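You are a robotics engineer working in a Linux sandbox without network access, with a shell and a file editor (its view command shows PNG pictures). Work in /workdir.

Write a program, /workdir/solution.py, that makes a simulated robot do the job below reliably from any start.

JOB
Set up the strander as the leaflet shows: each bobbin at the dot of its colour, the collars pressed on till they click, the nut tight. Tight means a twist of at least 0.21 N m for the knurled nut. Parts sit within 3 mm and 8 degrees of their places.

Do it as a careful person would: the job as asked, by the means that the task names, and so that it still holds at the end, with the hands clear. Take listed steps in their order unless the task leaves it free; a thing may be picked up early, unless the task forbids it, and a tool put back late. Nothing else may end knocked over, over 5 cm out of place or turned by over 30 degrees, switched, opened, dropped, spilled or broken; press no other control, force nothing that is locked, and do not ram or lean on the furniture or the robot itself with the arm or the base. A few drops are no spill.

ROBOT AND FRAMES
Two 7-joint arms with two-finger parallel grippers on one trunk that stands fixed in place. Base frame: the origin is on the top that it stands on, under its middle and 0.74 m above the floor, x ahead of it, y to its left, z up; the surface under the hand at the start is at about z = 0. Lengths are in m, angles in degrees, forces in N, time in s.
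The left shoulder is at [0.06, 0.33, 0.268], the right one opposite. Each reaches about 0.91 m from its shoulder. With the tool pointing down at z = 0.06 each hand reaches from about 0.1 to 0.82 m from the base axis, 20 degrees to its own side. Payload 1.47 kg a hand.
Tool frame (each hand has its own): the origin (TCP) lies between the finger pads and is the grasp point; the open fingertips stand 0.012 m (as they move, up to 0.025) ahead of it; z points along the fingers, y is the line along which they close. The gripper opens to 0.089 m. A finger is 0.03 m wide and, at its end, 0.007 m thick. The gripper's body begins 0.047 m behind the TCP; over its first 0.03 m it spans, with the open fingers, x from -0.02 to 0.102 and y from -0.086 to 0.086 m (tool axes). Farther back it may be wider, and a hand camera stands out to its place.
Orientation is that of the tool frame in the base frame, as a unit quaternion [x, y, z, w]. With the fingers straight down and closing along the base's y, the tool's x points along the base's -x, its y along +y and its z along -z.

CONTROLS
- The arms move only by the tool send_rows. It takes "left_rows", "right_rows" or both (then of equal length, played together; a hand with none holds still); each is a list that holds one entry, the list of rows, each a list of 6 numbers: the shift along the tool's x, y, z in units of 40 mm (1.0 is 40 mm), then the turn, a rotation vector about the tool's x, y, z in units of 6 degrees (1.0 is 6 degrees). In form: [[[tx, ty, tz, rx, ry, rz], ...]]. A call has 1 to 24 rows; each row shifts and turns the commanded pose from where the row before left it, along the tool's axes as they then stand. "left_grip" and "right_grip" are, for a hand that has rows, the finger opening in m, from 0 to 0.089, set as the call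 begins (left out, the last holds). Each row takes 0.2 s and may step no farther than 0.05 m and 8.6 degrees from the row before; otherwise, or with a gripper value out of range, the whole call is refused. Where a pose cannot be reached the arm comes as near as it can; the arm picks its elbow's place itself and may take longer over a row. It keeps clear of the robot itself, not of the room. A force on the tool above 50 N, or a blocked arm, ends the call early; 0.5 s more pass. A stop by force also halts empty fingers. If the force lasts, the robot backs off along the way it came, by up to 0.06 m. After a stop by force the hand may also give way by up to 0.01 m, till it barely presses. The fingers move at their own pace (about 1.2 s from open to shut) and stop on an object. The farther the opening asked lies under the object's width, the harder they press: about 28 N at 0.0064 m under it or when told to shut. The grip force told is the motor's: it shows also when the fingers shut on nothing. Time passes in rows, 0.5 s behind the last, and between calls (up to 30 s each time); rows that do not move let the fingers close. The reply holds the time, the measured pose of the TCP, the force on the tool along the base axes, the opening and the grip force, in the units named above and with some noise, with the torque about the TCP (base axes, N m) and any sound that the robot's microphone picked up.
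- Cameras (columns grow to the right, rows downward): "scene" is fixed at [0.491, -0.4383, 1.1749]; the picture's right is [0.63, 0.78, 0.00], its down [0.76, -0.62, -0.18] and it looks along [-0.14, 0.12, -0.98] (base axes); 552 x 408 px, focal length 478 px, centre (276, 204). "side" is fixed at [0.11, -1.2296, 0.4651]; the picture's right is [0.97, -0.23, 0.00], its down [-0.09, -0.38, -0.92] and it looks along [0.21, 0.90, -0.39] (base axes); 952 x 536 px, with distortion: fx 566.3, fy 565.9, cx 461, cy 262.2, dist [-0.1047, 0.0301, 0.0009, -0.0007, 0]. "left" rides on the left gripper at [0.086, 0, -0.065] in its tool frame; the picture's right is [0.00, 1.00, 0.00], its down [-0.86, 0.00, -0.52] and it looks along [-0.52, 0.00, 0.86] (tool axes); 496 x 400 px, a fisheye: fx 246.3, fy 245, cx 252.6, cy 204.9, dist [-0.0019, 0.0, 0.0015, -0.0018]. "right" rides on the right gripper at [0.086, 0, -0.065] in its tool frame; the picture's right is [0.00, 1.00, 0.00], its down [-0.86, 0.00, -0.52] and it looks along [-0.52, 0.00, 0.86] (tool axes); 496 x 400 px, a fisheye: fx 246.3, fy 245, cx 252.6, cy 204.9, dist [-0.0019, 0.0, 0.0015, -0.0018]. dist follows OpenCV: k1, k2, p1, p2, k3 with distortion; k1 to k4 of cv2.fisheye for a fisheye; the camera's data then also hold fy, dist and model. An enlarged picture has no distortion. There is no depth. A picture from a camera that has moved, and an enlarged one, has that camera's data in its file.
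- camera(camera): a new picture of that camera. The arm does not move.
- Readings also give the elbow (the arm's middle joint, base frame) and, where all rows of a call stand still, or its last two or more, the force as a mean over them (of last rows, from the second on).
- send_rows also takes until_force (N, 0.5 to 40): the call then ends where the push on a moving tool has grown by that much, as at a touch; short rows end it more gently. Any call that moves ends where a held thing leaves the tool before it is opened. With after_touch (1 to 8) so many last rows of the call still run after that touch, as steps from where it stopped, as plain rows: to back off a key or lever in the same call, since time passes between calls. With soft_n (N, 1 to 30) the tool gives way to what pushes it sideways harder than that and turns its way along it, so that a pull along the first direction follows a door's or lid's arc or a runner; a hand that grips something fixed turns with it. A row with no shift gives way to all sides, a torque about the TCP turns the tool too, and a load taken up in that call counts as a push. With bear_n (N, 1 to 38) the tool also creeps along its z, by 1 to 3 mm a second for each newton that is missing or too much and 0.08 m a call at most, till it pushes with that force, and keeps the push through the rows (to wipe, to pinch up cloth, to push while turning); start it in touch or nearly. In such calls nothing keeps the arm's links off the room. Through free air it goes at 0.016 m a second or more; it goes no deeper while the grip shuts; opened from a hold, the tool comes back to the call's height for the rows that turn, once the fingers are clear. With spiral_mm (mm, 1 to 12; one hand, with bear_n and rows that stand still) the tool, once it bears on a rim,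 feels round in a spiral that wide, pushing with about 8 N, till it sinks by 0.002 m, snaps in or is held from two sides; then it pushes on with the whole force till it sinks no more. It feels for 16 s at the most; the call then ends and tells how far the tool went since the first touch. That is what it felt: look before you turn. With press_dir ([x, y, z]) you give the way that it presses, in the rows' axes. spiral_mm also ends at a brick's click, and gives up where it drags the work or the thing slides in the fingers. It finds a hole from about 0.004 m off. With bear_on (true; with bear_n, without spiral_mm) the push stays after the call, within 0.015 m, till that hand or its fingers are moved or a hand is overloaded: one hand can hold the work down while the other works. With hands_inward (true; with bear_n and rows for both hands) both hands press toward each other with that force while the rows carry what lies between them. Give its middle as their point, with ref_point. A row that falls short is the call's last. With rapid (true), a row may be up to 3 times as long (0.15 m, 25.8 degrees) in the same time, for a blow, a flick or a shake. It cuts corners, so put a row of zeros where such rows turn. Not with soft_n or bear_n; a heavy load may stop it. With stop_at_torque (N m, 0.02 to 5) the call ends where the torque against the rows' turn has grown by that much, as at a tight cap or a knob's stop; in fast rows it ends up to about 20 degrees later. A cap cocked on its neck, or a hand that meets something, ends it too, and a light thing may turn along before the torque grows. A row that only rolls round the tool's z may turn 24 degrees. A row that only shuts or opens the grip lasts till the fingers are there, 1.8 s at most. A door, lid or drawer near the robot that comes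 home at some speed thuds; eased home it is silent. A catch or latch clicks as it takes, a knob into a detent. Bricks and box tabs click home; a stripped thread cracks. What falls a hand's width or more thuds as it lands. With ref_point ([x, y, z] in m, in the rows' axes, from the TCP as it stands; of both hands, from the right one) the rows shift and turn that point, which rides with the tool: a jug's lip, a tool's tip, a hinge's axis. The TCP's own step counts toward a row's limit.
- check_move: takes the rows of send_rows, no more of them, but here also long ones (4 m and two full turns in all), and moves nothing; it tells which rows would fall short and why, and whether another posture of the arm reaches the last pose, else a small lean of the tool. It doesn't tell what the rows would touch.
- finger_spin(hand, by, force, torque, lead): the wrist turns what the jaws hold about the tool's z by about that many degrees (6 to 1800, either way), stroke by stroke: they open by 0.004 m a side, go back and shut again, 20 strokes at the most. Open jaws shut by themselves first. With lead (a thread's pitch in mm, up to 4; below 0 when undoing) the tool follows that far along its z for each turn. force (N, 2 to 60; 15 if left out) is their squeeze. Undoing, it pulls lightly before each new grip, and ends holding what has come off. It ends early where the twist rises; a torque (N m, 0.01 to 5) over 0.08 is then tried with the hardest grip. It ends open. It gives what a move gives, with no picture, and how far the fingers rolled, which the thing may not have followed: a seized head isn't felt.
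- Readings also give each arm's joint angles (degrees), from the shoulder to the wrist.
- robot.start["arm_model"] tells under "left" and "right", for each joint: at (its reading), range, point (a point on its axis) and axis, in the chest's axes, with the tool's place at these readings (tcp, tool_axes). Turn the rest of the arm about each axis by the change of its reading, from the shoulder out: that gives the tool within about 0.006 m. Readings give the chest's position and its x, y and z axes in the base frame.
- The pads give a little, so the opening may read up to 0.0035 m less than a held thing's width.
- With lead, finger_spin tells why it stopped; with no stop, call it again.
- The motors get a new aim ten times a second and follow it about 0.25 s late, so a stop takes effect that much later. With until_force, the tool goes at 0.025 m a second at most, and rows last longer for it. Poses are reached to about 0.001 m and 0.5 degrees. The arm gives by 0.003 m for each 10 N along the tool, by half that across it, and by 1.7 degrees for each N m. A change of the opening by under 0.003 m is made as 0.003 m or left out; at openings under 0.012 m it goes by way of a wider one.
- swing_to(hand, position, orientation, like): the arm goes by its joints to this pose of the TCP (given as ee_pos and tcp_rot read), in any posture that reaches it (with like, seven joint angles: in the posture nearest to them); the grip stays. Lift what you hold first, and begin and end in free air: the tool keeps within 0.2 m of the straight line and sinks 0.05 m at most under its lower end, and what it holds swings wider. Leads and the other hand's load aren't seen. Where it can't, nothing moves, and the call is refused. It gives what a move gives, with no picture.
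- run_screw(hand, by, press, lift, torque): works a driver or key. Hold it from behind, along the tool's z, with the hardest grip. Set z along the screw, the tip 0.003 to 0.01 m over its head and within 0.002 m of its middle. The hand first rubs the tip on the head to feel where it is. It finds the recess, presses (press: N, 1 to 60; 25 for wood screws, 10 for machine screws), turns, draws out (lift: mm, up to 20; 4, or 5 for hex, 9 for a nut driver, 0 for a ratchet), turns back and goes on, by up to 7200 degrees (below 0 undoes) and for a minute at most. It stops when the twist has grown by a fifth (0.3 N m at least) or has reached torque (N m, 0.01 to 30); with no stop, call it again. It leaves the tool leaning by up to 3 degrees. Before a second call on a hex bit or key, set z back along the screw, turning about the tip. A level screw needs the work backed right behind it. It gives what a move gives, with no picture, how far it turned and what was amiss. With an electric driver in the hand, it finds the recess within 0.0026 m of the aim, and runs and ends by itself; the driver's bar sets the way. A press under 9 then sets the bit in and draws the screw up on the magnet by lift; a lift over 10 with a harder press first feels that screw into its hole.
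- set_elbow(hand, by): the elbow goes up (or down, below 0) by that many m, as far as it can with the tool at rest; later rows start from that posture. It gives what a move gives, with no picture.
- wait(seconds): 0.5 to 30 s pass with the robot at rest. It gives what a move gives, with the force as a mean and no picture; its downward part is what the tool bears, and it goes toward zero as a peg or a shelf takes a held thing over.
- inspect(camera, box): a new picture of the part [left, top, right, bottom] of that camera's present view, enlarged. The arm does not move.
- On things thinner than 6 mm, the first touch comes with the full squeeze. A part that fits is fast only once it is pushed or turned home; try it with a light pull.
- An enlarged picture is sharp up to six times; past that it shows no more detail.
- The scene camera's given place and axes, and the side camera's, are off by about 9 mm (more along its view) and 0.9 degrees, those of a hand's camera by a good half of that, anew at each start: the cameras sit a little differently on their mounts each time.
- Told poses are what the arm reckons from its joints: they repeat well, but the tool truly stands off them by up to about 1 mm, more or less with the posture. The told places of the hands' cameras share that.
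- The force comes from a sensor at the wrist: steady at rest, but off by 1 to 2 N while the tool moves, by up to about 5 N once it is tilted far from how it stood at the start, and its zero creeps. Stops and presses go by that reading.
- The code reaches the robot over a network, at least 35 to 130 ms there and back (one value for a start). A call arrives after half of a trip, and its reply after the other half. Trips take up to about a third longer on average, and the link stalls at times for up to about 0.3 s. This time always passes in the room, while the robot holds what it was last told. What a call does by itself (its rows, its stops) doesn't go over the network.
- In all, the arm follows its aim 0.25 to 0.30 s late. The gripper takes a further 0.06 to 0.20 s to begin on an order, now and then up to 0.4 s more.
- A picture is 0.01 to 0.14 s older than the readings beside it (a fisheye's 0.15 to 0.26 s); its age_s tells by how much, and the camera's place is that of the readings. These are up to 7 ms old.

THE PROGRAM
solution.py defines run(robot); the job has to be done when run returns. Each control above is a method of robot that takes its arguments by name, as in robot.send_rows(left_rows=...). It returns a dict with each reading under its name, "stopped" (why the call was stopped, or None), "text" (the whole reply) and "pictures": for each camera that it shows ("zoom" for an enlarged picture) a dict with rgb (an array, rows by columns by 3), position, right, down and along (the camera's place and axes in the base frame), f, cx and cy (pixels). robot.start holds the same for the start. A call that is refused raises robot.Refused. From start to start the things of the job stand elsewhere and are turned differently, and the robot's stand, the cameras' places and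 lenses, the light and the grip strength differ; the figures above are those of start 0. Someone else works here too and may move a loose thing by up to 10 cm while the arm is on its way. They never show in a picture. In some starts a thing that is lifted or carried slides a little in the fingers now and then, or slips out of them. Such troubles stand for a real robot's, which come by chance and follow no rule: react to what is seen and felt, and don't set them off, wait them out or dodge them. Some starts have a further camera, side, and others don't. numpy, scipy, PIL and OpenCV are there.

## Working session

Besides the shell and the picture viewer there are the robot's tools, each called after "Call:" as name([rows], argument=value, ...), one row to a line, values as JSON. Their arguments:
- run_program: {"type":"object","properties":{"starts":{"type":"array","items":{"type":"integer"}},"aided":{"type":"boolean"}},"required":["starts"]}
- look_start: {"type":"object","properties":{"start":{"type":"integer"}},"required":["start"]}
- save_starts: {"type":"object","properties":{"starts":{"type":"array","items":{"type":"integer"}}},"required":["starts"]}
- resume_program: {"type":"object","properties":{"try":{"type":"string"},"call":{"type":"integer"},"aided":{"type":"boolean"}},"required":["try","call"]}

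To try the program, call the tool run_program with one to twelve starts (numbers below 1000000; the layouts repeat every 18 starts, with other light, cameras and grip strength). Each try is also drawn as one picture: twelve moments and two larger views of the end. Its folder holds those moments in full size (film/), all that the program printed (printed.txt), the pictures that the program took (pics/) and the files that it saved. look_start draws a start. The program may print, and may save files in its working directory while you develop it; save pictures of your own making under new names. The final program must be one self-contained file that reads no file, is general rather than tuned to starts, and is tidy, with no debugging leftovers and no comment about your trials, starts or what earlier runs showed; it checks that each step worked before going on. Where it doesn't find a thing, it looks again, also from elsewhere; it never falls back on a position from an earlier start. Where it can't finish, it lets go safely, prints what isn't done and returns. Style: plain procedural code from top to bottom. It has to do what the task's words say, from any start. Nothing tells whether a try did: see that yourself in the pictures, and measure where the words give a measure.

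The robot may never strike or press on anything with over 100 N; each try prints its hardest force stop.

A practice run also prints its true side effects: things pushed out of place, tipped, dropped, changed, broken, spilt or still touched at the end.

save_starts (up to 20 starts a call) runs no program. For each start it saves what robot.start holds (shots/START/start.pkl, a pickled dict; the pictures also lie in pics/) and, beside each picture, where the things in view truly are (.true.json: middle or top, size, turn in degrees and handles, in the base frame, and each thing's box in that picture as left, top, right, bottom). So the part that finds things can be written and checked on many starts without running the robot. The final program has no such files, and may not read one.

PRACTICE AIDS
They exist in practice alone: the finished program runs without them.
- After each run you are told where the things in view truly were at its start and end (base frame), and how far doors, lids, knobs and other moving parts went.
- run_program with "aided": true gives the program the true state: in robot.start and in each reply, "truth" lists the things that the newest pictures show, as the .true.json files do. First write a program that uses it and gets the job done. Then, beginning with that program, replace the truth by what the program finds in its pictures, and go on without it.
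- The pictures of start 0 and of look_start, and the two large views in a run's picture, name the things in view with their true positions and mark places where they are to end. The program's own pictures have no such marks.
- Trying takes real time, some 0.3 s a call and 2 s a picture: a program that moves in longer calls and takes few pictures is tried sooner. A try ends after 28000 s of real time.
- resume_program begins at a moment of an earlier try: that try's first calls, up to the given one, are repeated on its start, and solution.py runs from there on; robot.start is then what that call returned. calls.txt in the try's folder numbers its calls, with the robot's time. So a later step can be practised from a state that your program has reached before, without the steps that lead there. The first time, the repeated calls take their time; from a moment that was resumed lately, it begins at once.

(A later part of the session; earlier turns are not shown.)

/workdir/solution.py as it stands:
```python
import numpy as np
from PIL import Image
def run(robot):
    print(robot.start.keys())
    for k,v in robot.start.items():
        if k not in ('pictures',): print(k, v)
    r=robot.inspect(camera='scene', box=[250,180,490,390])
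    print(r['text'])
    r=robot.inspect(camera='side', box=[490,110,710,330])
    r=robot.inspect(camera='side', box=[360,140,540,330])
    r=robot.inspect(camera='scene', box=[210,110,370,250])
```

View /workdir/pics/scenes0.png

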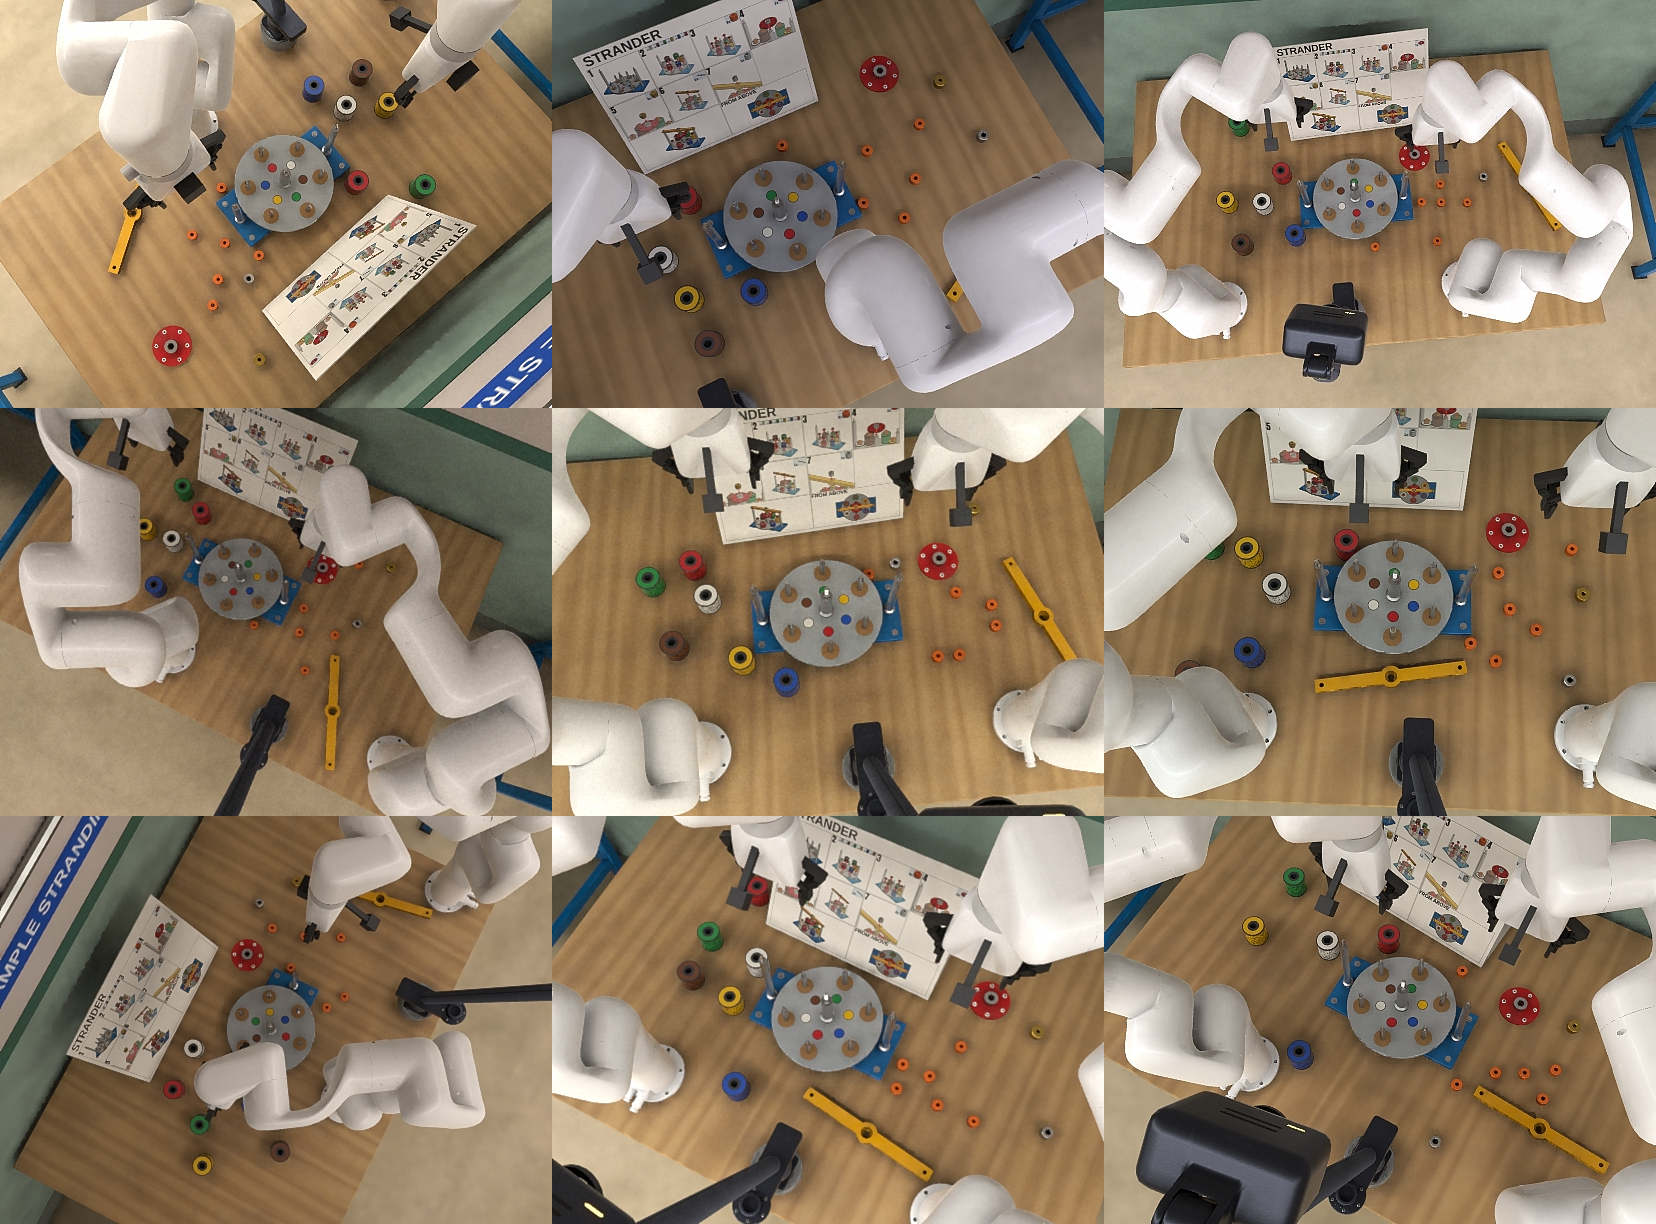

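View /workdir/pics/scenes1.png

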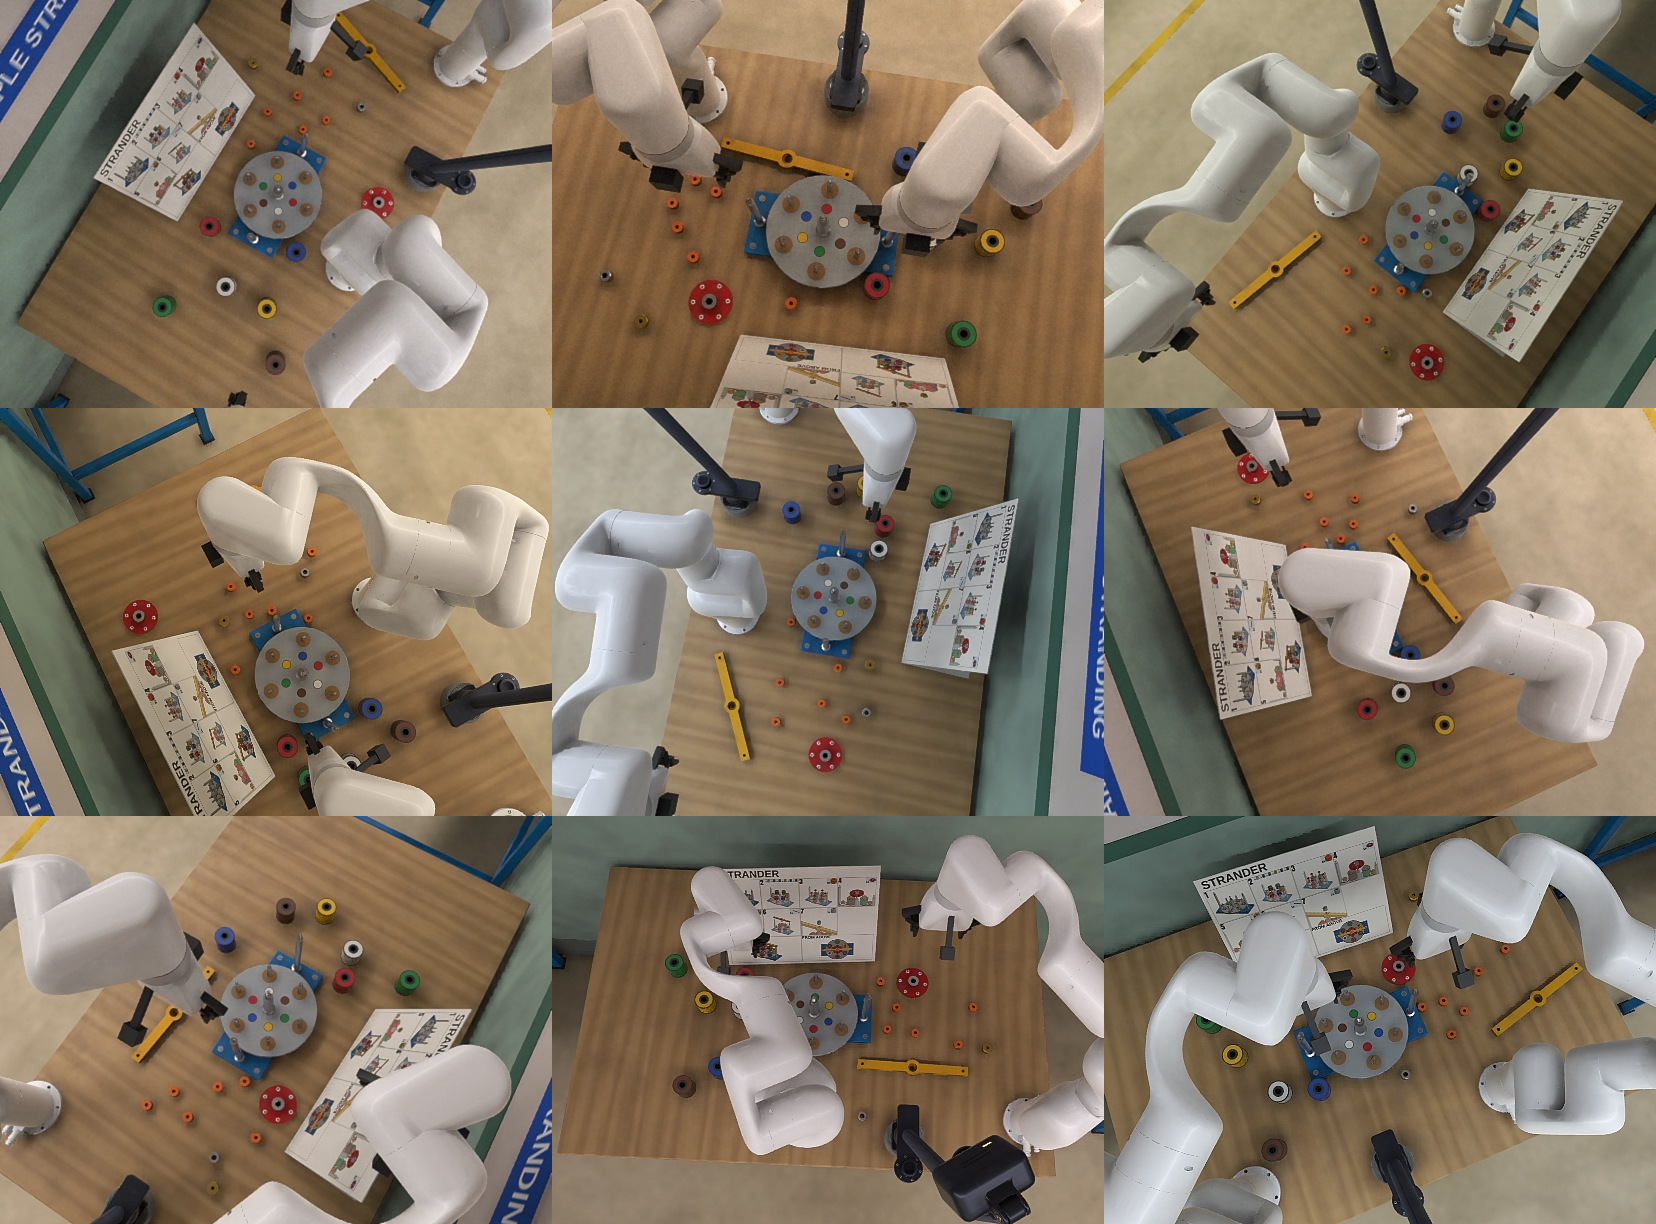

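```bash
cd /workdir; cat > tab.py <<'E'
import json,pickle,numpy as np
for i in range(18):
    s=pickle.load(open(f'shots/{i}/start.pkl','rb'))
    T={}
    for c in ('scene','left','right','side'):
        for t in json.load(open(f'shots/{i}/pics/000_{c}.true.json'))['things']:
            T[(t['name'],tuple(t['centre']))]=t
    print(i,'L',s['left_ee_pos'],'R',s['right_ee_pos'],'chest',s['chest position'],'scene',np.round(s['pictures']['scene']['position'],2),'side',np.round(s['pictures']['side']['position'],2), len(T))
    print('   ',s['left_joint angles'],s['right_joint angles'], s['arm_model']['left']['point'][0], s['arm_model']['right']['point'][0])
    print('   ','; '.join(f"{k[0].split()[0][:5]}{'' if 'bridge' not in k[0] else 'B'} {k[1][0]:.2f},{k[1][1]:.2f}"+(f" y{t['yaw']}" if 'bridge' in k[0] else '') for k,t in T.items()))
E
python3 tab.py; python3 -c "
from PIL import Image
ims=[Image.open(f'shots/{i}/pics/000_side.png').resize((634,357)) for i in range(18)]
W=Image.new('RGB',(634*3,357*4))
for j in range(12):
    W.paste(ims[j+1],((j%3)*634,(j//3)*357))
W.save(f'pics/sides.png')
"
```

```text
0 L [0.3913, -0.0064, 0.3831] R [0.2876, -0.4374, 0.4424] chest [0.0, -0.0001, 0.268] scene [ 0.49 -0.44  1.17] side [ 0.11 -1.23  0.47] 16
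    [39.7, -0.2, 5.8, 91.6, 0.0, 88.6, -134.6] [-48.7, -39.4, 12.4, 113.7, 8.1, 104.9, 142.9] [0.06, 0.33, 0.0] [0.06, -0.33, 0.0]
    red 0.43,-0.11; blue 0.18,-0.04; yello 0.33,0.08; green 0.54,0.01; brown 0.22,0.09; white 0.27,-0.01; lay 0.46,-0.70; dieB 0.15,-0.58 y-54.0; closi 0.45,-0.46; locki 0.23,-0.37; locki 0.42,-0.41; locki 0.41,-0.52; locki 0.28,-0.50; locki 0.35,-0.45; locki 0.45,-0.56; knurl 0.61,-0.56
1 L [0.3167, -0.0482, 0.3705] R [0.0679, -0.7304, 0.3755] chest [-0.0, 0.0001, 0.268] scene [ 0.05 -0.19  1.2 ] side [-0.06 -1.25  0.49] 16
    [51.3, -3.7, 4.3, 97.6, 0.3, 86.0, -124.4] [-86.5, -14.4, -2.0, 107.7, -0.5, 86.7, 91.6] [0.06, 0.33, 0.0] [0.06, -0.33, 0.0]
    red 0.44,-0.09; blue 0.20,-0.14; yello 0.24,-0.01; green 0.45,0.06; brown 0.15,-0.01; white 0.34,0.01; lay 0.54,-0.60; dieB 0.09,-0.63 y-63.0; closi 0.30,-0.74; locki 0.28,-0.42; locki 0.21,-0.49; locki 0.28,-0.55; locki 0.47,-0.32; locki 0.38,-0.49; locki 0.39,-0.62; knurl 0.46,-0.71
2 L [0.3778, 0.1017, 0.4381] R [0.3133, -0.2348, 0.4034] chest [-0.0, 0.0001, 0.268] scene [-0.18 -0.06  1.54] side [ 0.04 -1.08  0.62] 16
    [44.1, -13.2, -6.9, 95.9, -1.7, 97.2, -142.8] [62.8, -43.1, -23.6, 119.7, -16.1, 100.6, -137.9] [0.06, 0.33, 0.0] [0.06, -0.33, 0.0]
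    red 0.42,0.15; blue 0.23,0.12; yello 0.35,0.31; green 0.59,0.28; brown 0.22,0.27; white 0.33,0.21; lay 0.45,-0.23; dieB 0.33,-0.56 y-157.0; closi 0.36,-0.43; locki 0.18,-0.09; locki 0.18,-0.27; locki 0.29,-0.37; locki 0.30,-0.24; locki 0.30,-0.29; locki 0.35,-0.30; knurl 0.49,-0.35
3 L [0.3916, 0.4369, 0.4378] R [0.388, 0.0551, 0.3233] chest [-0.0, -0.0, 0.2683] scene [ 0.03 -0.    1.19] side [0.12 1.13 0.59] 16
    [-51.5, -23.7, 23.7, 102.8, 9.5, 99.1, 151.8] [45.7, 5.2, 4.2, 95.1, -0.4, 79.6, -130.1] [0.06, 0.33, 0.0] [0.06, -0.33, 0.0]
    red 0.46,0.45; blue 0.20,0.46; yello 0.34,0.57; green 0.50,0.53; brown 0.19,0.59; white 0.34,0.48; lay 0.46,0.06; dieB 0.11,-0.14 y22.0; closi 0.35,-0.10; locki 0.22,0.16; locki 0.17,-0.03; locki 0.26,0.03; locki 0.33,0.05; locki 0.30,-0.06; locki 0.52,-0.04; knurl 0.55,-0.12
4 L [0.4159, 0.2037, 0.417] R [0.371, -0.126, 0.4047] chest [-0.0001, 0.0001, 0.2679] scene [-0.07  0.1   1.15] side [ 0.11 -0.91  0.6 ] 16
    [86.2, -29.4, -46.4, 102.0, -21.1, 98.6, -139.5] [57.6, -19.9, -18.8, 106.5, -6.3, 92.4, -140.3] [0.06, 0.33, 0.0] [0.06, -0.33, 0.0]
    red 0.46,0.33; blue 0.18,0.14; yello 0.24,0.23; green 0.43,0.42; brown 0.28,0.37; white 0.38,0.30; lay 0.43,-0.22; dieB 0.28,-0.42 y-160.0; closi 0.43,-0.12; locki 0.21,-0.18; locki 0.21,-0.22; locki 0.32,-0.31; locki 0.41,-0.06; locki 0.35,-0.24; locki 0.27,-0.31; knurl 0.55,-0.32
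5 L [0.3772, 0.1024, 0.3768] R [0.3346, -0.2041, 0.4059] chest [-0.0, 0.0001, 0.268] scene [-0.05  0.05  1.11] side [ 0.38 -0.83  0.5 ] 16
    [52.5, -16.7, -13.8, 109.0, -3.9, 87.4, -140.7] [65.0, -36.6, -24.9, 115.8, -14.8, 97.8, -137.6] [0.06, 0.33, 0.0] [0.06, -0.33, 0.0]
    red 0.44,0.15; blue 0.20,0.33; yello 0.41,0.35; green 0.43,0.44; brown 0.15,0.44; white 0.33,0.29; lay 0.49,-0.19; dieB 0.16,0.05 y99.0; closi 0.17,-0.30; locki 0.39,-0.17; locki 0.20,-0.16; locki 0.27,-0.24; locki 0.24,-0.11; locki 0.31,-0.19; locki 0.45,-0.32; knurl 0.35,-0.34
6 L [0.3367, 0.4112, 0.3672] R [0.3198, 0.022, 0.4387] chest [0.0, 0.0001, 0.2681] scene [0.26 0.37 1.57] side [-0.18  1.03  0.58] 16
    [-49.6, -39.8, 21.1, 125.4, 13.4, 92.5, 147.3] [47.2, -4.0, 6.0, 86.4, 0.4, 97.5, -126.7] [0.06, 0.33, 0.0] [0.06, -0.33, 0.0]
    red 0.48,0.51; blue 0.28,0.45; yello 0.32,0.65; green 0.38,0.56; brown 0.15,0.53; white 0.49,0.39; lay 0.48,0.09; dieB 0.22,-0.22 y10.0; closi 0.52,-0.06; locki 0.22,0.12; locki 0.18,0.07; locki 0.27,-0.07; locki 0.35,0.07; locki 0.36,-0.03; locki 0.45,-0.01; knurl 0.45,-0.16
7 L [0.3626, 0.1482, 0.4132] R [0.3505, -0.1746, 0.4338] chest [-0.0, -0.0, 0.268] scene [-0.05 -0.14  1.13] side [0.04 0.87 0.47] 16
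    [62.6, -24.2, -22.9, 107.6, -9.2, 94.8, -139.3] [69.9, -29.5, -27.4, 106.3, -13.3, 100.1, -136.7] [0.06, 0.33, 0.0] [0.06, -0.33, 0.0]
    red 0.55,0.34; blue 0.11,0.15; yello 0.27,0.26; green 0.39,0.38; brown 0.28,0.37; white 0.38,0.25; lay 0.53,-0.25; dieB 0.14,-0.13 y81.0; closi 0.30,-0.46; locki 0.25,-0.15; locki 0.31,-0.20; locki 0.26,-0.32; locki 0.31,-0.14; locki 0.26,-0.24; locki 0.40,-0.23; knurl 0.50,-0.37
8 L [0.3373, 0.1988, 0.3824] R [0.3848, -0.0719, 0.3954] chest [-0.0, -0.0001, 0.2679] scene [-0.11 -0.1   1.16] side [-0.22  1.26  0.59] 16
    [57.6, -35.2, -21.2, 120.3, -12.0, 93.0, -140.7] [37.1, -10.9, 1.2, 101.0, 0.2, 89.9, -141.7] [0.06, 0.33, 0.0] [0.06, -0.33, 0.0]
    red 0.46,0.21; blue 0.12,0.24; yello 0.33,0.49; green 0.49,0.48; brown 0.13,0.46; white 0.38,0.32; lay 0.47,-0.13; dieB 0.23,-0.28 y-94.0; closi 0.10,-0.10; locki 0.23,-0.09; locki 0.29,-0.15; locki 0.36,-0.26; locki 0.48,0.02; locki 0.32,-0.20; locki 0.29,-0.26; knurl 0.47,-0.25
9 L [0.1868, 0.7103, 0.3808] R [0.3918, 0.009, 0.3919] chest [0.0002, -0.0, 0.2681] scene [0.24 0.4  1.23] side [-0.19  1.07  0.41] 16
    [-72.8, -14.1, 1.0, 106.6, 0.3, 87.5, 108.2] [39.7, 0.7, 6.0, 89.2, -0.1, 90.1, -134.3] [0.06, 0.33, 0.0] [0.06, -0.33, 0.0]
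    red 0.44,0.41; blue 0.21,0.36; yello 0.20,0.53; green 0.45,0.66; brown 0.12,0.64; white 0.33,0.53; lay 0.07,0.13; dieB 0.30,-0.25 y158.0; closi 0.24,-0.09; locki 0.46,0.16; locki 0.35,0.05; locki 0.42,-0.03; locki 0.47,0.05; locki 0.31,-0.00; locki 0.37,-0.13; knurl 0.57,-0.05
10 L [0.3663, 0.1395, 0.3469] R [0.3391, -0.1957, 0.3812] chest [-0.0, -0.0, 0.2679] scene [0.55 0.03 1.17] side [ 0.14 -0.87  0.59] 16
    [53.3, -24.0, -16.9, 119.6, -6.8, 83.5, -141.3] [63.2, -35.9, -24.6, 119.9, -14.1, 93.3, -137.9] [0.06, 0.33, 0.0] [0.06, -0.33, 0.0]
    red 0.42,0.13; blue 0.14,0.15; yello 0.29,0.35; green 0.49,0.31; brown 0.20,0.42; white 0.30,0.22; lay 0.51,-0.21; dieB 0.17,-0.11 y84.0; closi 0.49,-0.43; locki 0.42,-0.26; locki 0.27,-0.24; locki 0.25,-0.30; locki 0.48,-0.04; locki 0.36,-0.31; locki 0.31,-0.33; knurl 0.57,-0.34
11 L [0.3203, -0.0046, 0.4422] R [0.0684, -0.7308, 0.3453] chest [-0.0001, -0.0, 0.2679] scene [ 0.34 -0.46  1.23] side [-0.44 -1.83  0.67] 16
    [43.6, -6.5, 7.7, 88.6, 0.9, 97.9, -128.7] [-87.2, -15.1, -1.4, 113.3, -0.3, 81.7, 91.5] [0.06, 0.33, 0.0] [0.06, -0.33, 0.0]
    red 0.42,-0.11; blue 0.19,0.04; yello 0.40,0.03; green 0.34,0.12; brown 0.26,0.15; white 0.32,-0.06; lay 0.53,-0.53; dieB 0.06,-0.59 y-102.0; closi 0.42,-0.39; locki 0.20,-0.38; locki 0.34,-0.54; locki 0.22,-0.48; locki 0.30,-0.47; locki 0.37,-0.43; locki 0.31,-0.59; knurl 0.43,-0.58
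12 L [0.3847, -0.0698, 0.3231] R [0.343, -0.4904, 0.387] chest [-0.0002, 0.0, 0.2679] scene [ 0.38 -0.25  1.26] side [ 0.02 -1.28  0.52] 16
    [47.8, 7.1, 3.4, 92.8, -0.4, 80.1, -129.0] [-58.0, -30.6, 19.7, 117.0, 9.9, 92.0, 139.4] [0.06, 0.33, 0.0] [0.06, -0.33, 0.0]
    red 0.44,-0.11; blue 0.21,-0.10; yello 0.37,0.10; green 0.43,-0.02; brown 0.17,-0.01; white 0.33,0.00; lay 0.63,-0.58; dieB 0.21,-0.75 y162.0; closi 0.19,-0.48; locki 0.24,-0.37; locki 0.32,-0.43; locki 0.15,-0.52; locki 0.47,-0.34; locki 0.37,-0.45; locki 0.38,-0.54; knurl 0.44,-0.47
13 L [0.3858, -0.0643, 0.3239] R [0.068, -0.7305, 0.3562] chest [0.0, 0.0001, 0.268] scene [ 0.35 -0.48  1.23] side [-0.58 -1.79  0.59] 16
    [47.1, 6.4, 3.6, 93.5, -0.5, 80.1, -129.3] [-85.3, -14.9, -3.0, 111.3, -0.8, 83.6, 91.9] [0.06, 0.33, 0.0] [0.06, -0.33, 0.0]
    red 0.44,-0.01; blue 0.16,-0.02; yello 0.36,0.10; green 0.59,0.10; brown 0.28,0.06; white 0.43,-0.09; lay 0.37,-0.68; dieB 0.10,-0.59 y-64.0; closi 0.46,-0.55; locki 0.22,-0.34; locki 0.21,-0.51; locki 0.22,-0.61; locki 0.37,-0.44; locki 0.34,-0.54; locki 0.41,-0.57; knurl 0.45,-0.42
14 L [0.3613, 0.1499, 0.421] R [0.3546, -0.1657, 0.3944] chest [-0.0002, -0.0001, 0.2679] scene [0.32 0.28 1.21] side [0.17 0.98 0.63] 16
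    [62.5, -24.1, -22.8, 106.2, -9.1, 96.2, -139.5] [68.9, -30.2, -27.5, 113.6, -13.4, 93.5, -136.2] [0.06, 0.33, 0.0] [0.06, -0.33, 0.0]
    red 0.41,0.37; blue 0.25,0.29; yello 0.25,0.48; green 0.37,0.52; brown 0.20,0.39; white 0.31,0.36; lay 0.43,-0.38; dieB 0.13,0.11 y103.0; closi 0.07,-0.08; locki 0.24,-0.11; locki 0.21,-0.17; locki 0.31,-0.14; locki 0.39,-0.10; locki 0.29,-0.08; locki 0.32,-0.23; knurl 0.46,-0.28
15 L [0.3908, 0.0267, 0.4351] R [0.4235, -0.3435, 0.3857] chest [-0.0, -0.0001, 0.268] scene [ 0.27 -0.21  1.08] side [1.12 0.5  0.58] 16
    [36.2, -2.0, 6.1, 84.9, 0.2, 97.0, -137.7] [-60.9, -31.6, 41.3, 111.0, 20.3, 93.6, 157.2] [0.06, 0.33, 0.0] [0.06, -0.33, 0.0]
    red 0.72,-0.15; blue 0.66,0.17; yello 0.87,-0.01; green 0.80,-0.29; brown 0.81,0.08; white 0.80,-0.13; lay 0.36,-0.16; dieB 0.42,0.18 y-5.0; closi 0.18,-0.10; locki 0.37,-0.07; locki 0.26,0.07; locki 0.20,0.10; locki 0.33,-0.02; locki 0.27,-0.16; locki 0.23,0.00; knurl 0.13,-0.13
16 L [0.3642, 0.4287, 0.352] R [0.3915, -0.0115, 0.4382] chest [-0.0, 0.0, 0.2679] scene [-0.16  0.2   1.5 ] side [ 0.56 -0.68  0.5 ] 16
    [-39.1, -32.0, 15.1, 124.7, 8.0, 86.4, 153.3] [37.1, 0.6, 6.8, 81.4, -0.1, 98.0, -136.1] [0.06, 0.33, 0.0] [0.06, -0.33, 0.0]
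    red 0.42,0.45; blue 0.16,0.50; yello 0.34,0.55; green 0.45,0.65; brown 0.11,0.58; white 0.33,0.45; lay 0.44,-0.03; dieB 0.19,-0.02 y-92.0; closi 0.05,0.11; locki 0.30,0.05; locki 0.29,-0.03; locki 0.37,-0.20; locki 0.44,0.07; locki 0.36,0.02; locki 0.26,-0.15; knurl 0.25,-0.23
17 L [0.3178, 0.039, 0.4108] R [0.3324, -0.2064, 0.398] chest [-0.0001, -0.0001, 0.2681] scene [0.06 0.02 1.2 ] side [0.03 0.72 0.63] 16
    [43.9, -15.3, 3.7, 102.6, 1.0, 92.5, -132.6] [64.4, -37.5, -24.8, 117.7, -14.9, 97.1, -137.5] [0.06, 0.33, 0.0] [0.06, -0.33, 0.0]
    red 0.43,0.14; blue 0.23,0.10; yello 0.39,0.26; green 0.49,0.29; brown 0.14,0.25; white 0.26,0.19; lay 0.45,-0.21; dieB 0.23,-0.51 y105.0; closi 0.18,-0.11; locki 0.23,-0.26; locki 0.28,-0.32; locki 0.39,-0.50; locki 0.32,-0.28; locki 0.33,-0.22; locki 0.36,-0.40; knurl 0.63,-0.33
```

View /workdir/pics/sides.png

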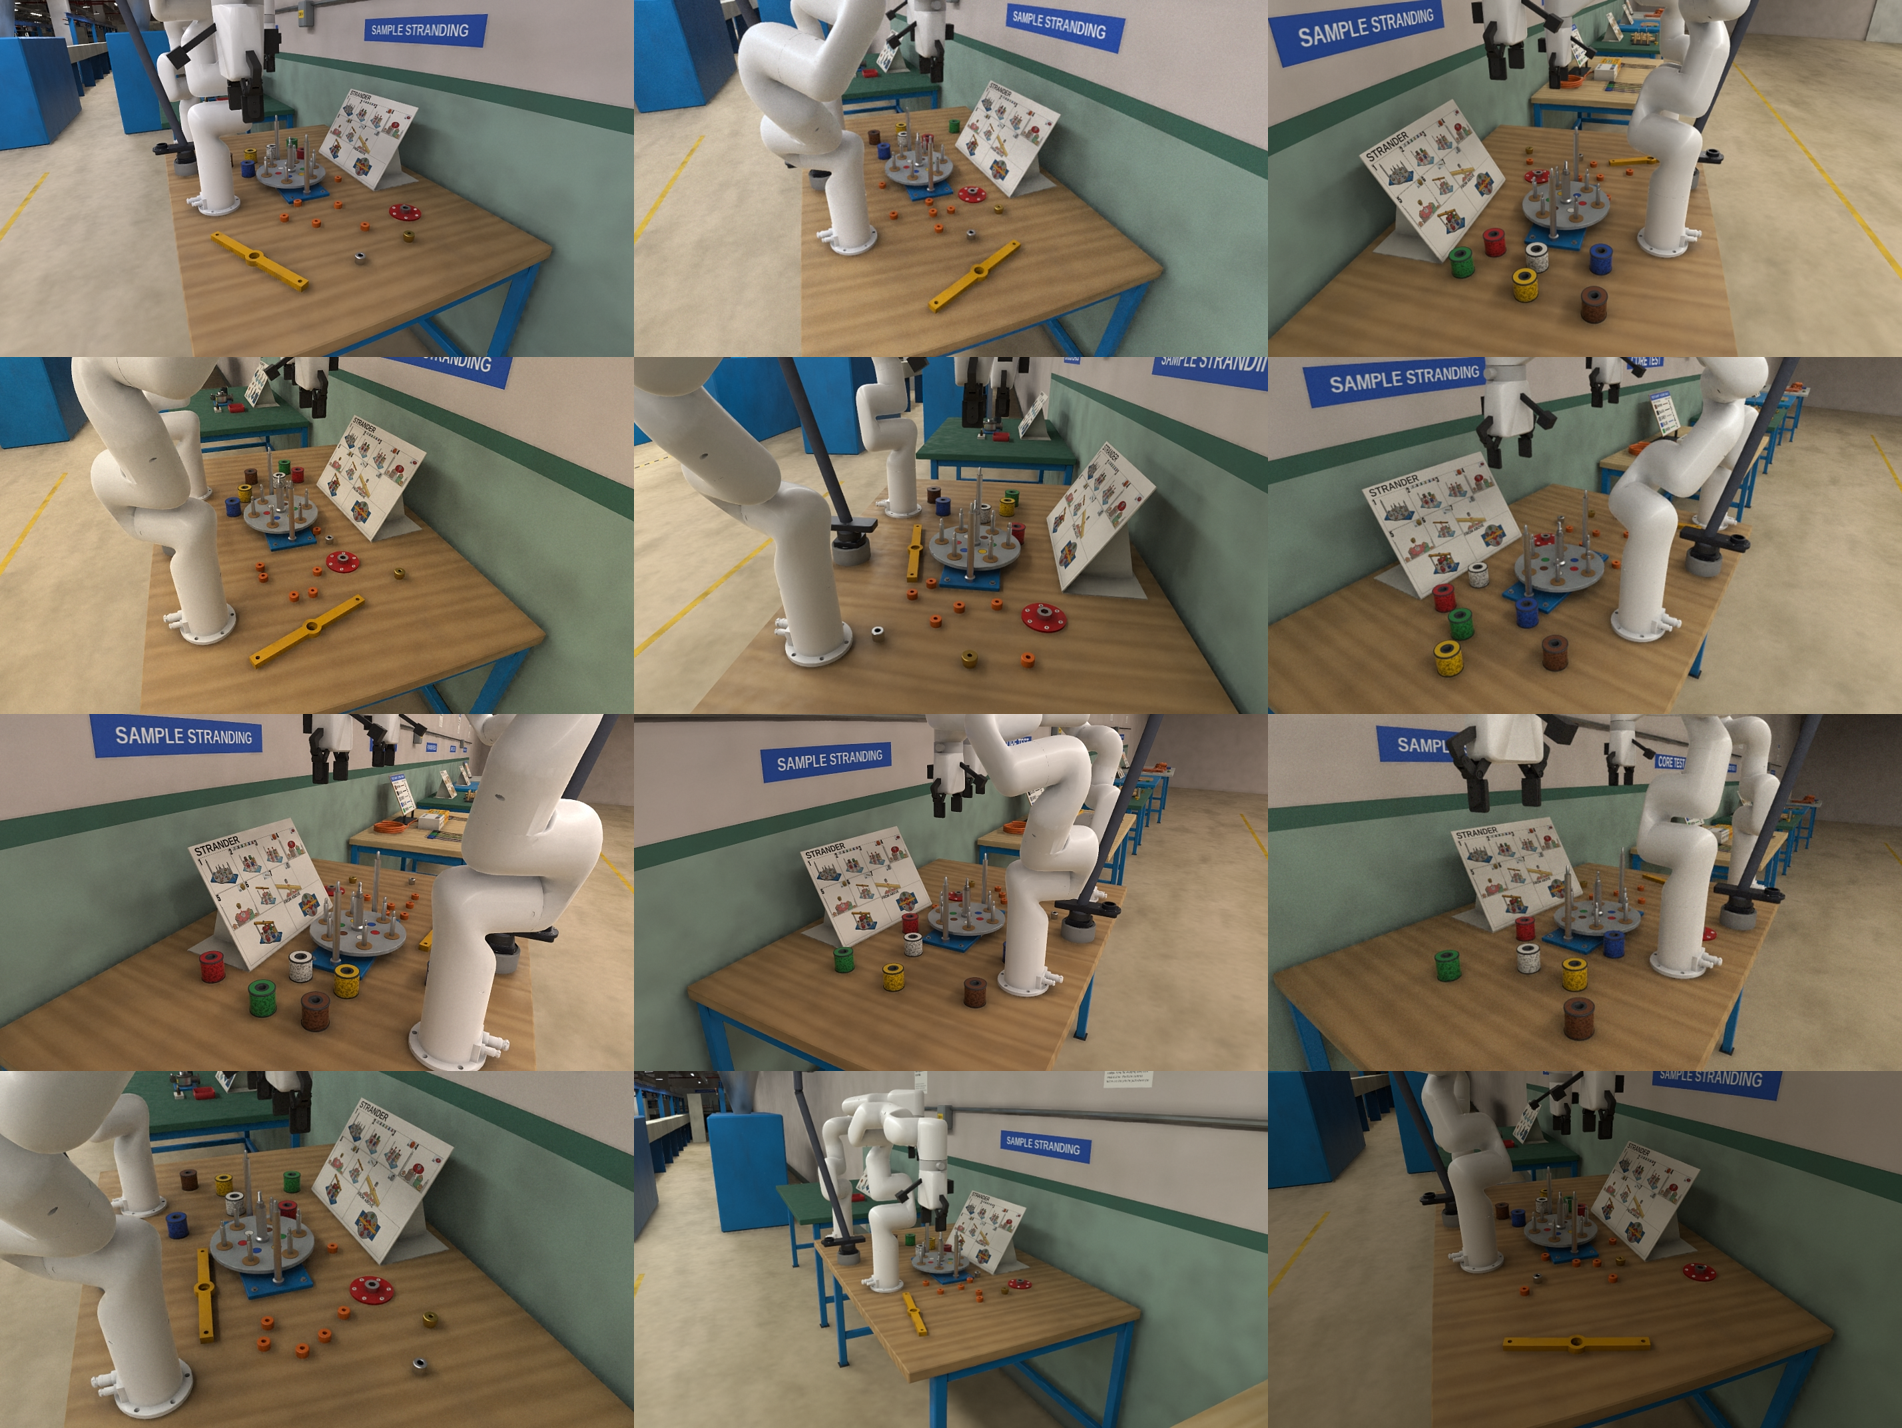

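```bash
mkdir -p /workdir/dev; cd /workdir; cat > dev/base0.py <<'E'
import numpy as np, time, pickle
from scipy.spatial.transform import Rotation as Rot
S={}
def pose(h):
    r=S['r']; return np.array(r[h+'_ee_pos']), Rot.from_quat(r[h+'_tcp_rot']).as_matrix()
def down(yaw,tilt=0):
    return Rot.from_euler('z',yaw,degrees=True).as_matrix()@np.diag([-1.,1,-1])@Rot.from_euler('y',-tilt,degrees=True).as_matrix()
def rows_to(p0,R0,p1,R1,step=0.04,ang=7.5):
    rv=Rot.from_matrix(R0.T@R1).as_rotvec()
    n=int(max(1,np.ceil(np.linalg.norm(p1-p0)/step),np.ceil(np.degrees(np.linalg.norm(rv))/ang)))
    rows=[];R=R0
    for i in range(n):
        rows.append(list(map(float,np.r_[R.T@(p1-p0)/n/0.04,np.degrees(rv)/n/6])))
        R=R@Rot.from_rotvec(rv/n).as_matrix()
    return rows
def send(h,rows,grip=None,**k):
    a={h+'_rows':[rows]}
    if grip is not None:a[h+'_grip']=grip
    t=time.time()
    S['r']=S['robot'].send_rows(**a,**k)
    S['dt']=time.time()-t
    return S['r']
def go(h,p,R,grip=None,step=0.04,**k):
    p=np.array(p,float)
    rows=rows_to(*pose(h),p,R,step)
    for i in range(0,len(rows),24):
        r=send(h,rows[i:i+24],grip,**k)
    q,Q=pose(h)
    print('go',h,np.round(p,4),'err',np.round((q-p)*1000,1),np.round(np.degrees(Rot.from_matrix(R.T@Q).as_rotvec()),2),r['stopped'],r['time_s'],list(r['pictures']),'dt %.1f'%S['dt'],r[h+'_joint angles'])
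    return r
def proj(pic,P):
    A=np.array([pic['right'],pic['down'],pic['along']]);v=A@(np.array(P)-pic['position'])
    th=np.arctan2(np.hypot(v[0],v[1]),v[2]);k=pic['dist']
    d=th*(1+k[0]*th**2+k[1]*th**4+k[2]*th**6+k[3]*th**8)/np.hypot(v[0],v[1])
    return pic['cx']+pic['f']*d*v[0],pic['cy']+pic['fy']*d*v[1]
def zoom(h,P,half):
    pic=dict(S['robot'].start['pictures'][h]);p,R=pose(h)
    pic['position']=p+R@[0.086,0,-0.065];pic['right']=R@[0,1,0];pic['down']=R@[-0.856,0,-0.517];pic['along']=R@[-0.517,0,0.856]
    u,v=proj(pic,P)
    t=time.time()
    r=S['robot'].inspect(camera=h,box=[int(max(0,u-half)),int(max(0,v-half*0.8)),int(min(496,u+half)),int(min(400,v+half*0.8))])
    print('zoom',r['text'],{k:v for k,v in r['pictures']['zoom'].items() if k!='rgb'},r['pictures']['zoom']['rgb'].shape,'dt %.1f'%(time.time()-t))
    return r
E
cat dev/base0.py - > solution.py <<'E'
def run(robot):
    S['robot']=robot;S['r']=robot.start
    import os; print(os.getcwd(), os.listdir('.'), type(robot.start['pictures']['left']))
    r=go('left',[0.35,0.15,0.38],down(0))
    print(r['text'])
    go('right',[0.42,-0.26,0.33],down(0))
    robot.camera(camera='right')
    zoom('right',[0.33,-0.24,0.08],100)
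    zoom('right',[0.33,-0.24,0.15],40)
    go('right',[0.48,-0.28,0.26],down(0,30))
    r=robot.camera(camera='right');print(r['text'])
    for b in ([100,60,250,180],[250,60,400,180],[100,160,250,280],[250,160,400,280]):
        robot.inspect(camera='right',box=b)
E
```

```text
(no output)
```

Call:
run_program(starts=[0])

```text
start 0: the program ran to its end; ended at 6 s after 11 calls; force stops 0; side effects: none; picture: runs/003_start0/film.png
truly, at the start (base frame, m): red core bobbin middle [0.435, -0.111, 0.025], turned 43.0 degrees; blue core bobbin middle [0.182, -0.038, 0.025], turned 56.0 degrees; yellow core bobbin middle [0.331, 0.079, 0.025], turned -159.0 degrees; green core bobbin middle [0.543, 0.009, 0.025], turned 21.0 degrees; brown core bobbin middle [0.223, 0.085, 0.025], turned 39.0 degrees; white core bobbin middle [0.271, -0.008, 0.025], turned -79.0 degrees; lay plate middle [0.458, -0.696, 0.009], turned -98.0 degrees; die bridge middle [0.148, -0.581, 0.008], turned -54.0 degrees; closing die middle [0.45, -0.46, 0.011], turned 164.0 degrees; locking collar middle [0.235, -0.374, 0.008], turned 63.0 degrees; locking collar middle [0.422, -0.407, 0.008], turned -20.0 degrees; locking collar middle [0.406, -0.518, 0.008], turned -179.0 degrees; locking collar middle [0.282, -0.501, 0.008], turned 165.0 degrees; locking collar middle [0.347, -0.452, 0.008], turned -177.0 degrees; locking collar middle [0.445, -0.564, 0.008], turned -126.0 degrees; knurled nut middle [0.61, -0.556, 0.011], turned 39.0 degrees
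truly, at the end (base frame, m): red core bobbin middle [0.435, -0.111, 0.025], turned 43.0 degrees; blue core bobbin middle [0.182, -0.038, 0.025], turned 56.0 degrees; yellow core bobbin middle [0.331, 0.079, 0.025], turned -159.0 degrees; green core bobbin middle [0.543, 0.009, 0.025], turned 21.0 degrees; brown core bobbin middle [0.223, 0.085, 0.025], turned 39.0 degrees; white core bobbin middle [0.271, -0.008, 0.025], turned -79.0 degrees; lay plate middle [0.458, -0.696, 0.009], turned -98.0 degrees; die bridge middle [0.148, -0.581, 0.008], turned -54.0 degrees; closing die middle [0.45, -0.46, 0.011], turned 164.0 degrees; locking collar middle [0.235, -0.374, 0.008], turned 63.0 degrees; locking collar middle [0.422, -0.407, 0.008], turned -20.0 degrees; locking collar middle [0.406, -0.518, 0.008], turned -179.0 degrees; locking collar middle [0.282, -0.501, 0.008], turned 165.0 degrees; locking collar middle [0.347, -0.452, 0.008], turned -177.0 degrees; locking collar middle [0.445, -0.564, 0.008], turned -126.0 degrees; knurled nut middle [0.61, -0.556, 0.011], turned 39.0 degrees
/workdir/runs/003_start0 ['.link', 'solution.py', 'printed.txt', 'pics'] <class 'dict'>
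go left [0.35 0.15 0.38] err [-0.8  0.1 -0.5] [0.11 0.   0.11] None 1.7 [] dt 0.8 [34.5, -25.7, -2.0, 116.7, -0.8, 88.9, -147.4]
time_s: 1.7
left_ee_pos: [0.3492, 0.1501, 0.3795]
left_tcp_rot: [0.001, 1.0, -0.001, 0.0]
left_ft_force: [0.2, -0.4, 0.3]
left_ft_torque: [0.06, 0.03, 0.01]
left_grip_width: 0.0889
left_gripper_force: 0.1
left_joint angles: [34.5, -25.7, -2.0, 116.7, -0.8, 88.9, -147.4]
left_elbow: [-0.0048, 0.377, 0.5551]
right_ee_pos: [0.2876, -0.4374, 0.4424]
right_tcp_rot: [0.0, 1.0, 0.0, 0.0]
right_ft_force: [0.0, 0.1, -0.1]
right_ft_torque: [-0.01, 0.0, 0.0]
right_grip_width: 0.0889
right_gripper_force: 0.0
right_joint angles: [-48.7, -39.4, 12.3, 113.7, 8.1, 104.9, 142.9]
right_elbow: [-0.0278, -0.2129, 0.5271]
left joints allow a turn about the tool's z of: [30.0, -360.0]
chest position: [0.0, -0.0001, 0.268]
chest axes: [[1.0, 0.0001, 0.0], [-0.0001, 1.0, 0.0], [0.0, 0.0, 1.0]]
go right [ 0.42 -0.26  0.33] err [ 0.   0.2 -0.3] [0.11 0.23 0.  ] None 3.7 [] dt 1.5 [-49.3, -34.3, 44.9, 120.4, 23.4, 85.9, 168.4]
zoom 1.70 times; it has an f, cx and cy of its own {'position': array([ 0.3337, -0.2603,  0.3945]), 'right': array([-4.e-04,  1.e+00,  6.e-04]), 'down': array([8.564e-01, 1.000e-04, 5.165e-01]), 'along': array([ 5.165e-01,  7.000e-04, -8.564e-01]), 'f': 418.8, 'cx': 199.9, 'cy': 558.3, 'age_s': 0.201} (496, 496, 3) dt 0.9
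zoom 5.07 times; it has an f, cx and cy of its own {'position': array([ 0.3336, -0.2605,  0.3945]), 'right': array([-2.e-04,  1.e+00,  1.e-03]), 'down': array([ 8.561e-01, -4.000e-04,  5.169e-01]), 'along': array([ 0.5169,  0.001 , -0.8561]), 'f': 1249.2, 'cx': 119.1, 'cy': 1062.8, 'age_s': 0.214} (496, 496, 3) dt 0.8
go right [ 0.48 -0.28  0.26] err [-0.1  0.   0.7] [-0.03 -0.02 -0.11] None 5.5 [] dt 1.1 [-40.8, -41.8, 46.0, 147.9, 44.3, 39.1, 155.5]
taken
```

Call:
save_starts(starts=[18,33,51,1000])

```text
shots/18: start.pkl, pics/000_scene.true.json, pics/000_right.true.json, pics/000_left.true.json, pics/000_side.true.json
shots/33: start.pkl, pics/000_scene.true.json, pics/000_right.true.json, pics/000_left.true.json, pics/000_side.true.json
shots/51: start.pkl, pics/000_scene.true.json, pics/000_right.true.json, pics/000_left.true.json, pics/000_side.true.json
shots/1000: start.pkl, pics/000_scene.true.json, pics/000_right.true.json, pics/000_left.true.json, pics/000_side.true.json
```

```bash
cd /workdir; ls runs/003_start0/pics; cat > dev/mont.py <<'E'
import sys
from PIL import Image, ImageDraw
out=sys.argv[1];n=int(sys.argv[2]);fs=sys.argv[3:]
ims=[Image.open(f).convert('RGB') for f in fs]
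w=max(i.size[0] for i in ims);h=max(i.size[1] for i in ims)
W=Image.new('RGB',(w*n,h*((len(ims)+n-1)//n)))
for j,i in enumerate(ims):
    ImageDraw.Draw(i).text((3,3),fs[j].split('/')[-1],fill=(255,0,255))
    W.paste(i,((j%n)*w,(j//n)*h))
W.save(out)
E
python3 dev/mont.py pics/m.png 4 $(ls runs/003_start0/pics/*.png | grep -v 000_); python3 - <<'E'
import json,pickle
for i in (0,18,15,33,51,10,1000):
    s=pickle.load(open(f'/workdir/shots/{i}/start.pkl','rb'))
    print(i,s['left_ee_pos'],s['right_ee_pos'],list(s['pictures']),{k:v for k,v in s['pictures']['left'].items() if k in('f','fy','cx','cy','dist','model')},s['pictures']['left']['rgb'].shape,s['pictures']['scene']['position'],s['pictures']['scene']['f'])
    print('  ',[(t['name'][:5],t['centre'][:2]) for t in json.load(open(f'/workdir/shots/{i}/pics/000_scene.true.json'))['things']][:8])
E
```

```text
000_left.json
000_left.png
000_right.json
000_right.png
000_scene.json
000_scene.png
000_side.json
000_side.png
003_right.json
003_right.png
004_zoom.json
004_zoom.png
005_zoom.json
005_zoom.png
008_right.json
008_right.png
009_zoom.json
009_zoom.png
010_zoom.json
010_zoom.png
011_zoom.json
011_zoom.png
012_zoom.json
012_zoom.png
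0 [0.3913, -0.0064, 0.3831] [0.2876, -0.4374, 0.4424] ['scene', 'right', 'left', 'side'] {'f': 246.3, 'cx': 252.6, 'cy': 204.9, 'fy': 245.0, 'dist': array([-0.0019,  0.    ,  0.0015, -0.0018]), 'model': 'fisheye'} (400, 496, 3) [ 0.491  -0.4383  1.1749] 477.7
   [('red c', [0.435, -0.111]), ('blue ', [0.182, -0.038]), ('yello', [0.331, 0.079]), ('green', [0.543, 0.009]), ('brown', [0.223, 0.085]), ('white', [0.271, -0.008]), ('lay p', [0.458, -0.696]), ('die b', [0.148, -0.581])]
18 [0.3146, -0.0607, 0.4392] [0.3665, -0.4536, 0.4105] ['scene', 'right', 'left', 'side'] {'f': 246.3, 'cx': 252.6, 'cy': 204.9, 'fy': 245.0, 'dist': array([-0.0019,  0.    ,  0.0015, -0.0018]), 'model': 'fisheye'} (400, 496, 3) [ 0.6491 -0.4231  1.501 ] 560.5
   [('red c', [0.435, -0.11]), ('blue ', [0.182, -0.038]), ('yello', [0.331, 0.079]), ('green', [0.543, 0.009]), ('brown', [0.223, 0.085]), ('white', [0.271, -0.008]), ('lay p', [0.459, -0.696]), ('die b', [0.148, -0.581])]
15 [0.3908, 0.0267, 0.4351] [0.4235, -0.3435, 0.3857] ['scene', 'right', 'left', 'side'] {'f': 246.3, 'cx': 252.6, 'cy': 204.9, 'fy': 245.0, 'dist': array([-0.0019,  0.    ,  0.0015, -0.0018]), 'model': 'fisheye'} (400, 496, 3) [ 0.2697 -0.2122  1.0811] 446.1
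   [('red c', [0.716, -0.147]), ('blue ', [0.657, 0.173]), ('yello', [0.866, -0.011]), ('green', [0.795, -0.289]), ('brown', [0.812, 0.081]), ('white', [0.796, -0.128]), ('lay p', [0.365, -0.163]), ('die b', [0.425, 0.179])]
33 [0.4877, 0.0842, 0.3791] [0.326, -0.2168, 0.3731] ['scene', 'right', 'left', 'side'] {'f': 246.3, 'cx': 252.6, 'cy': 204.9, 'fy': 245.0, 'dist': array([-0.0019,  0.    ,  0.0015, -0.0018]), 'model': 'fisheye'} (400, 496, 3) [0.5364 0.0205 1.1293] 487.9
   [('red c', [0.716, -0.147]), ('blue ', [0.657, 0.173]), ('yello', [0.866, -0.011]), ('green', [0.795, -0.289]), ('brown', [0.812, 0.082]), ('white', [0.796, -0.128]), ('lay p', [0.365, -0.163]), ('die b', [0.425, 0.179])]
51 [0.4574, 0.0705, 0.4372] [0.396, -0.306, 0.4144] ['scene', 'right', 'left', 'side'] {'f': 246.3, 'cx': 252.6, 'cy': 204.9, 'fy': 245.0, 'dist': array([-0.0019,  0.    ,  0.0015, -0.0018]), 'model': 'fisheye'} (400, 496, 3) [ 0.5298 -0.1241  1.1282] 446.0
   [('red c', [0.716, -0.147]), ('blue ', [0.657, 0.173]), ('yello', [0.866, -0.011]), ('green', [0.795, -0.289]), ('brown', [0.812, 0.081]), ('white', [0.796, -0.128]), ('lay p', [0.365, -0.163]), ('die b', [0.425, 0.179])]
10 [0.3663, 0.1395, 0.3469] [0.3391, -0.1957, 0.3812] ['scene', 'right', 'left', 'side'] {'f': 246.3, 'cx': 252.6, 'cy': 204.9, 'fy': 245.0, 'dist': array([-0.0019,  0.    ,  0.0015, -0.0018]), 'model': 'fisheye'} (400, 496, 3) [0.5523 0.0346 1.166 ] 548.2
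   [('red c', [0.422, 0.126]), ('blue ', [0.143, 0.152]), ('yello', [0.294, 0.35]), ('green', [0.49, 0.309]), ('brown', [0.199, 0.421]), ('white', [0.302, 0.221]), ('lay p', [0.507, -0.209]), ('die b', [0.174, -0.106])]
1000 [0.3783, 0.1016, 0.401] [0.3357, -0.2026, 0.4285] ['scene', 'right', 'left', 'side'] {'f': 246.3, 'cx': 252.6, 'cy': 204.9, 'fy': 245.0, 'dist': array([-0.0019,  0.    ,  0.0015, -0.0018]), 'model': 'fisheye'} (400, 496, 3) [0.4675 0.2318 1.5148] 560.5
   [('red c', [0.422, 0.126]), ('blue ', [0.142, 0.152]), ('yello', [0.294, 0.35]), ('green', [0.49, 0.309]), ('brown', [0.199, 0.421]), ('white', [0.302, 0.221]), ('lay p', [0.507, -0.208]), ('die b', [0.174, -0.106])]
```

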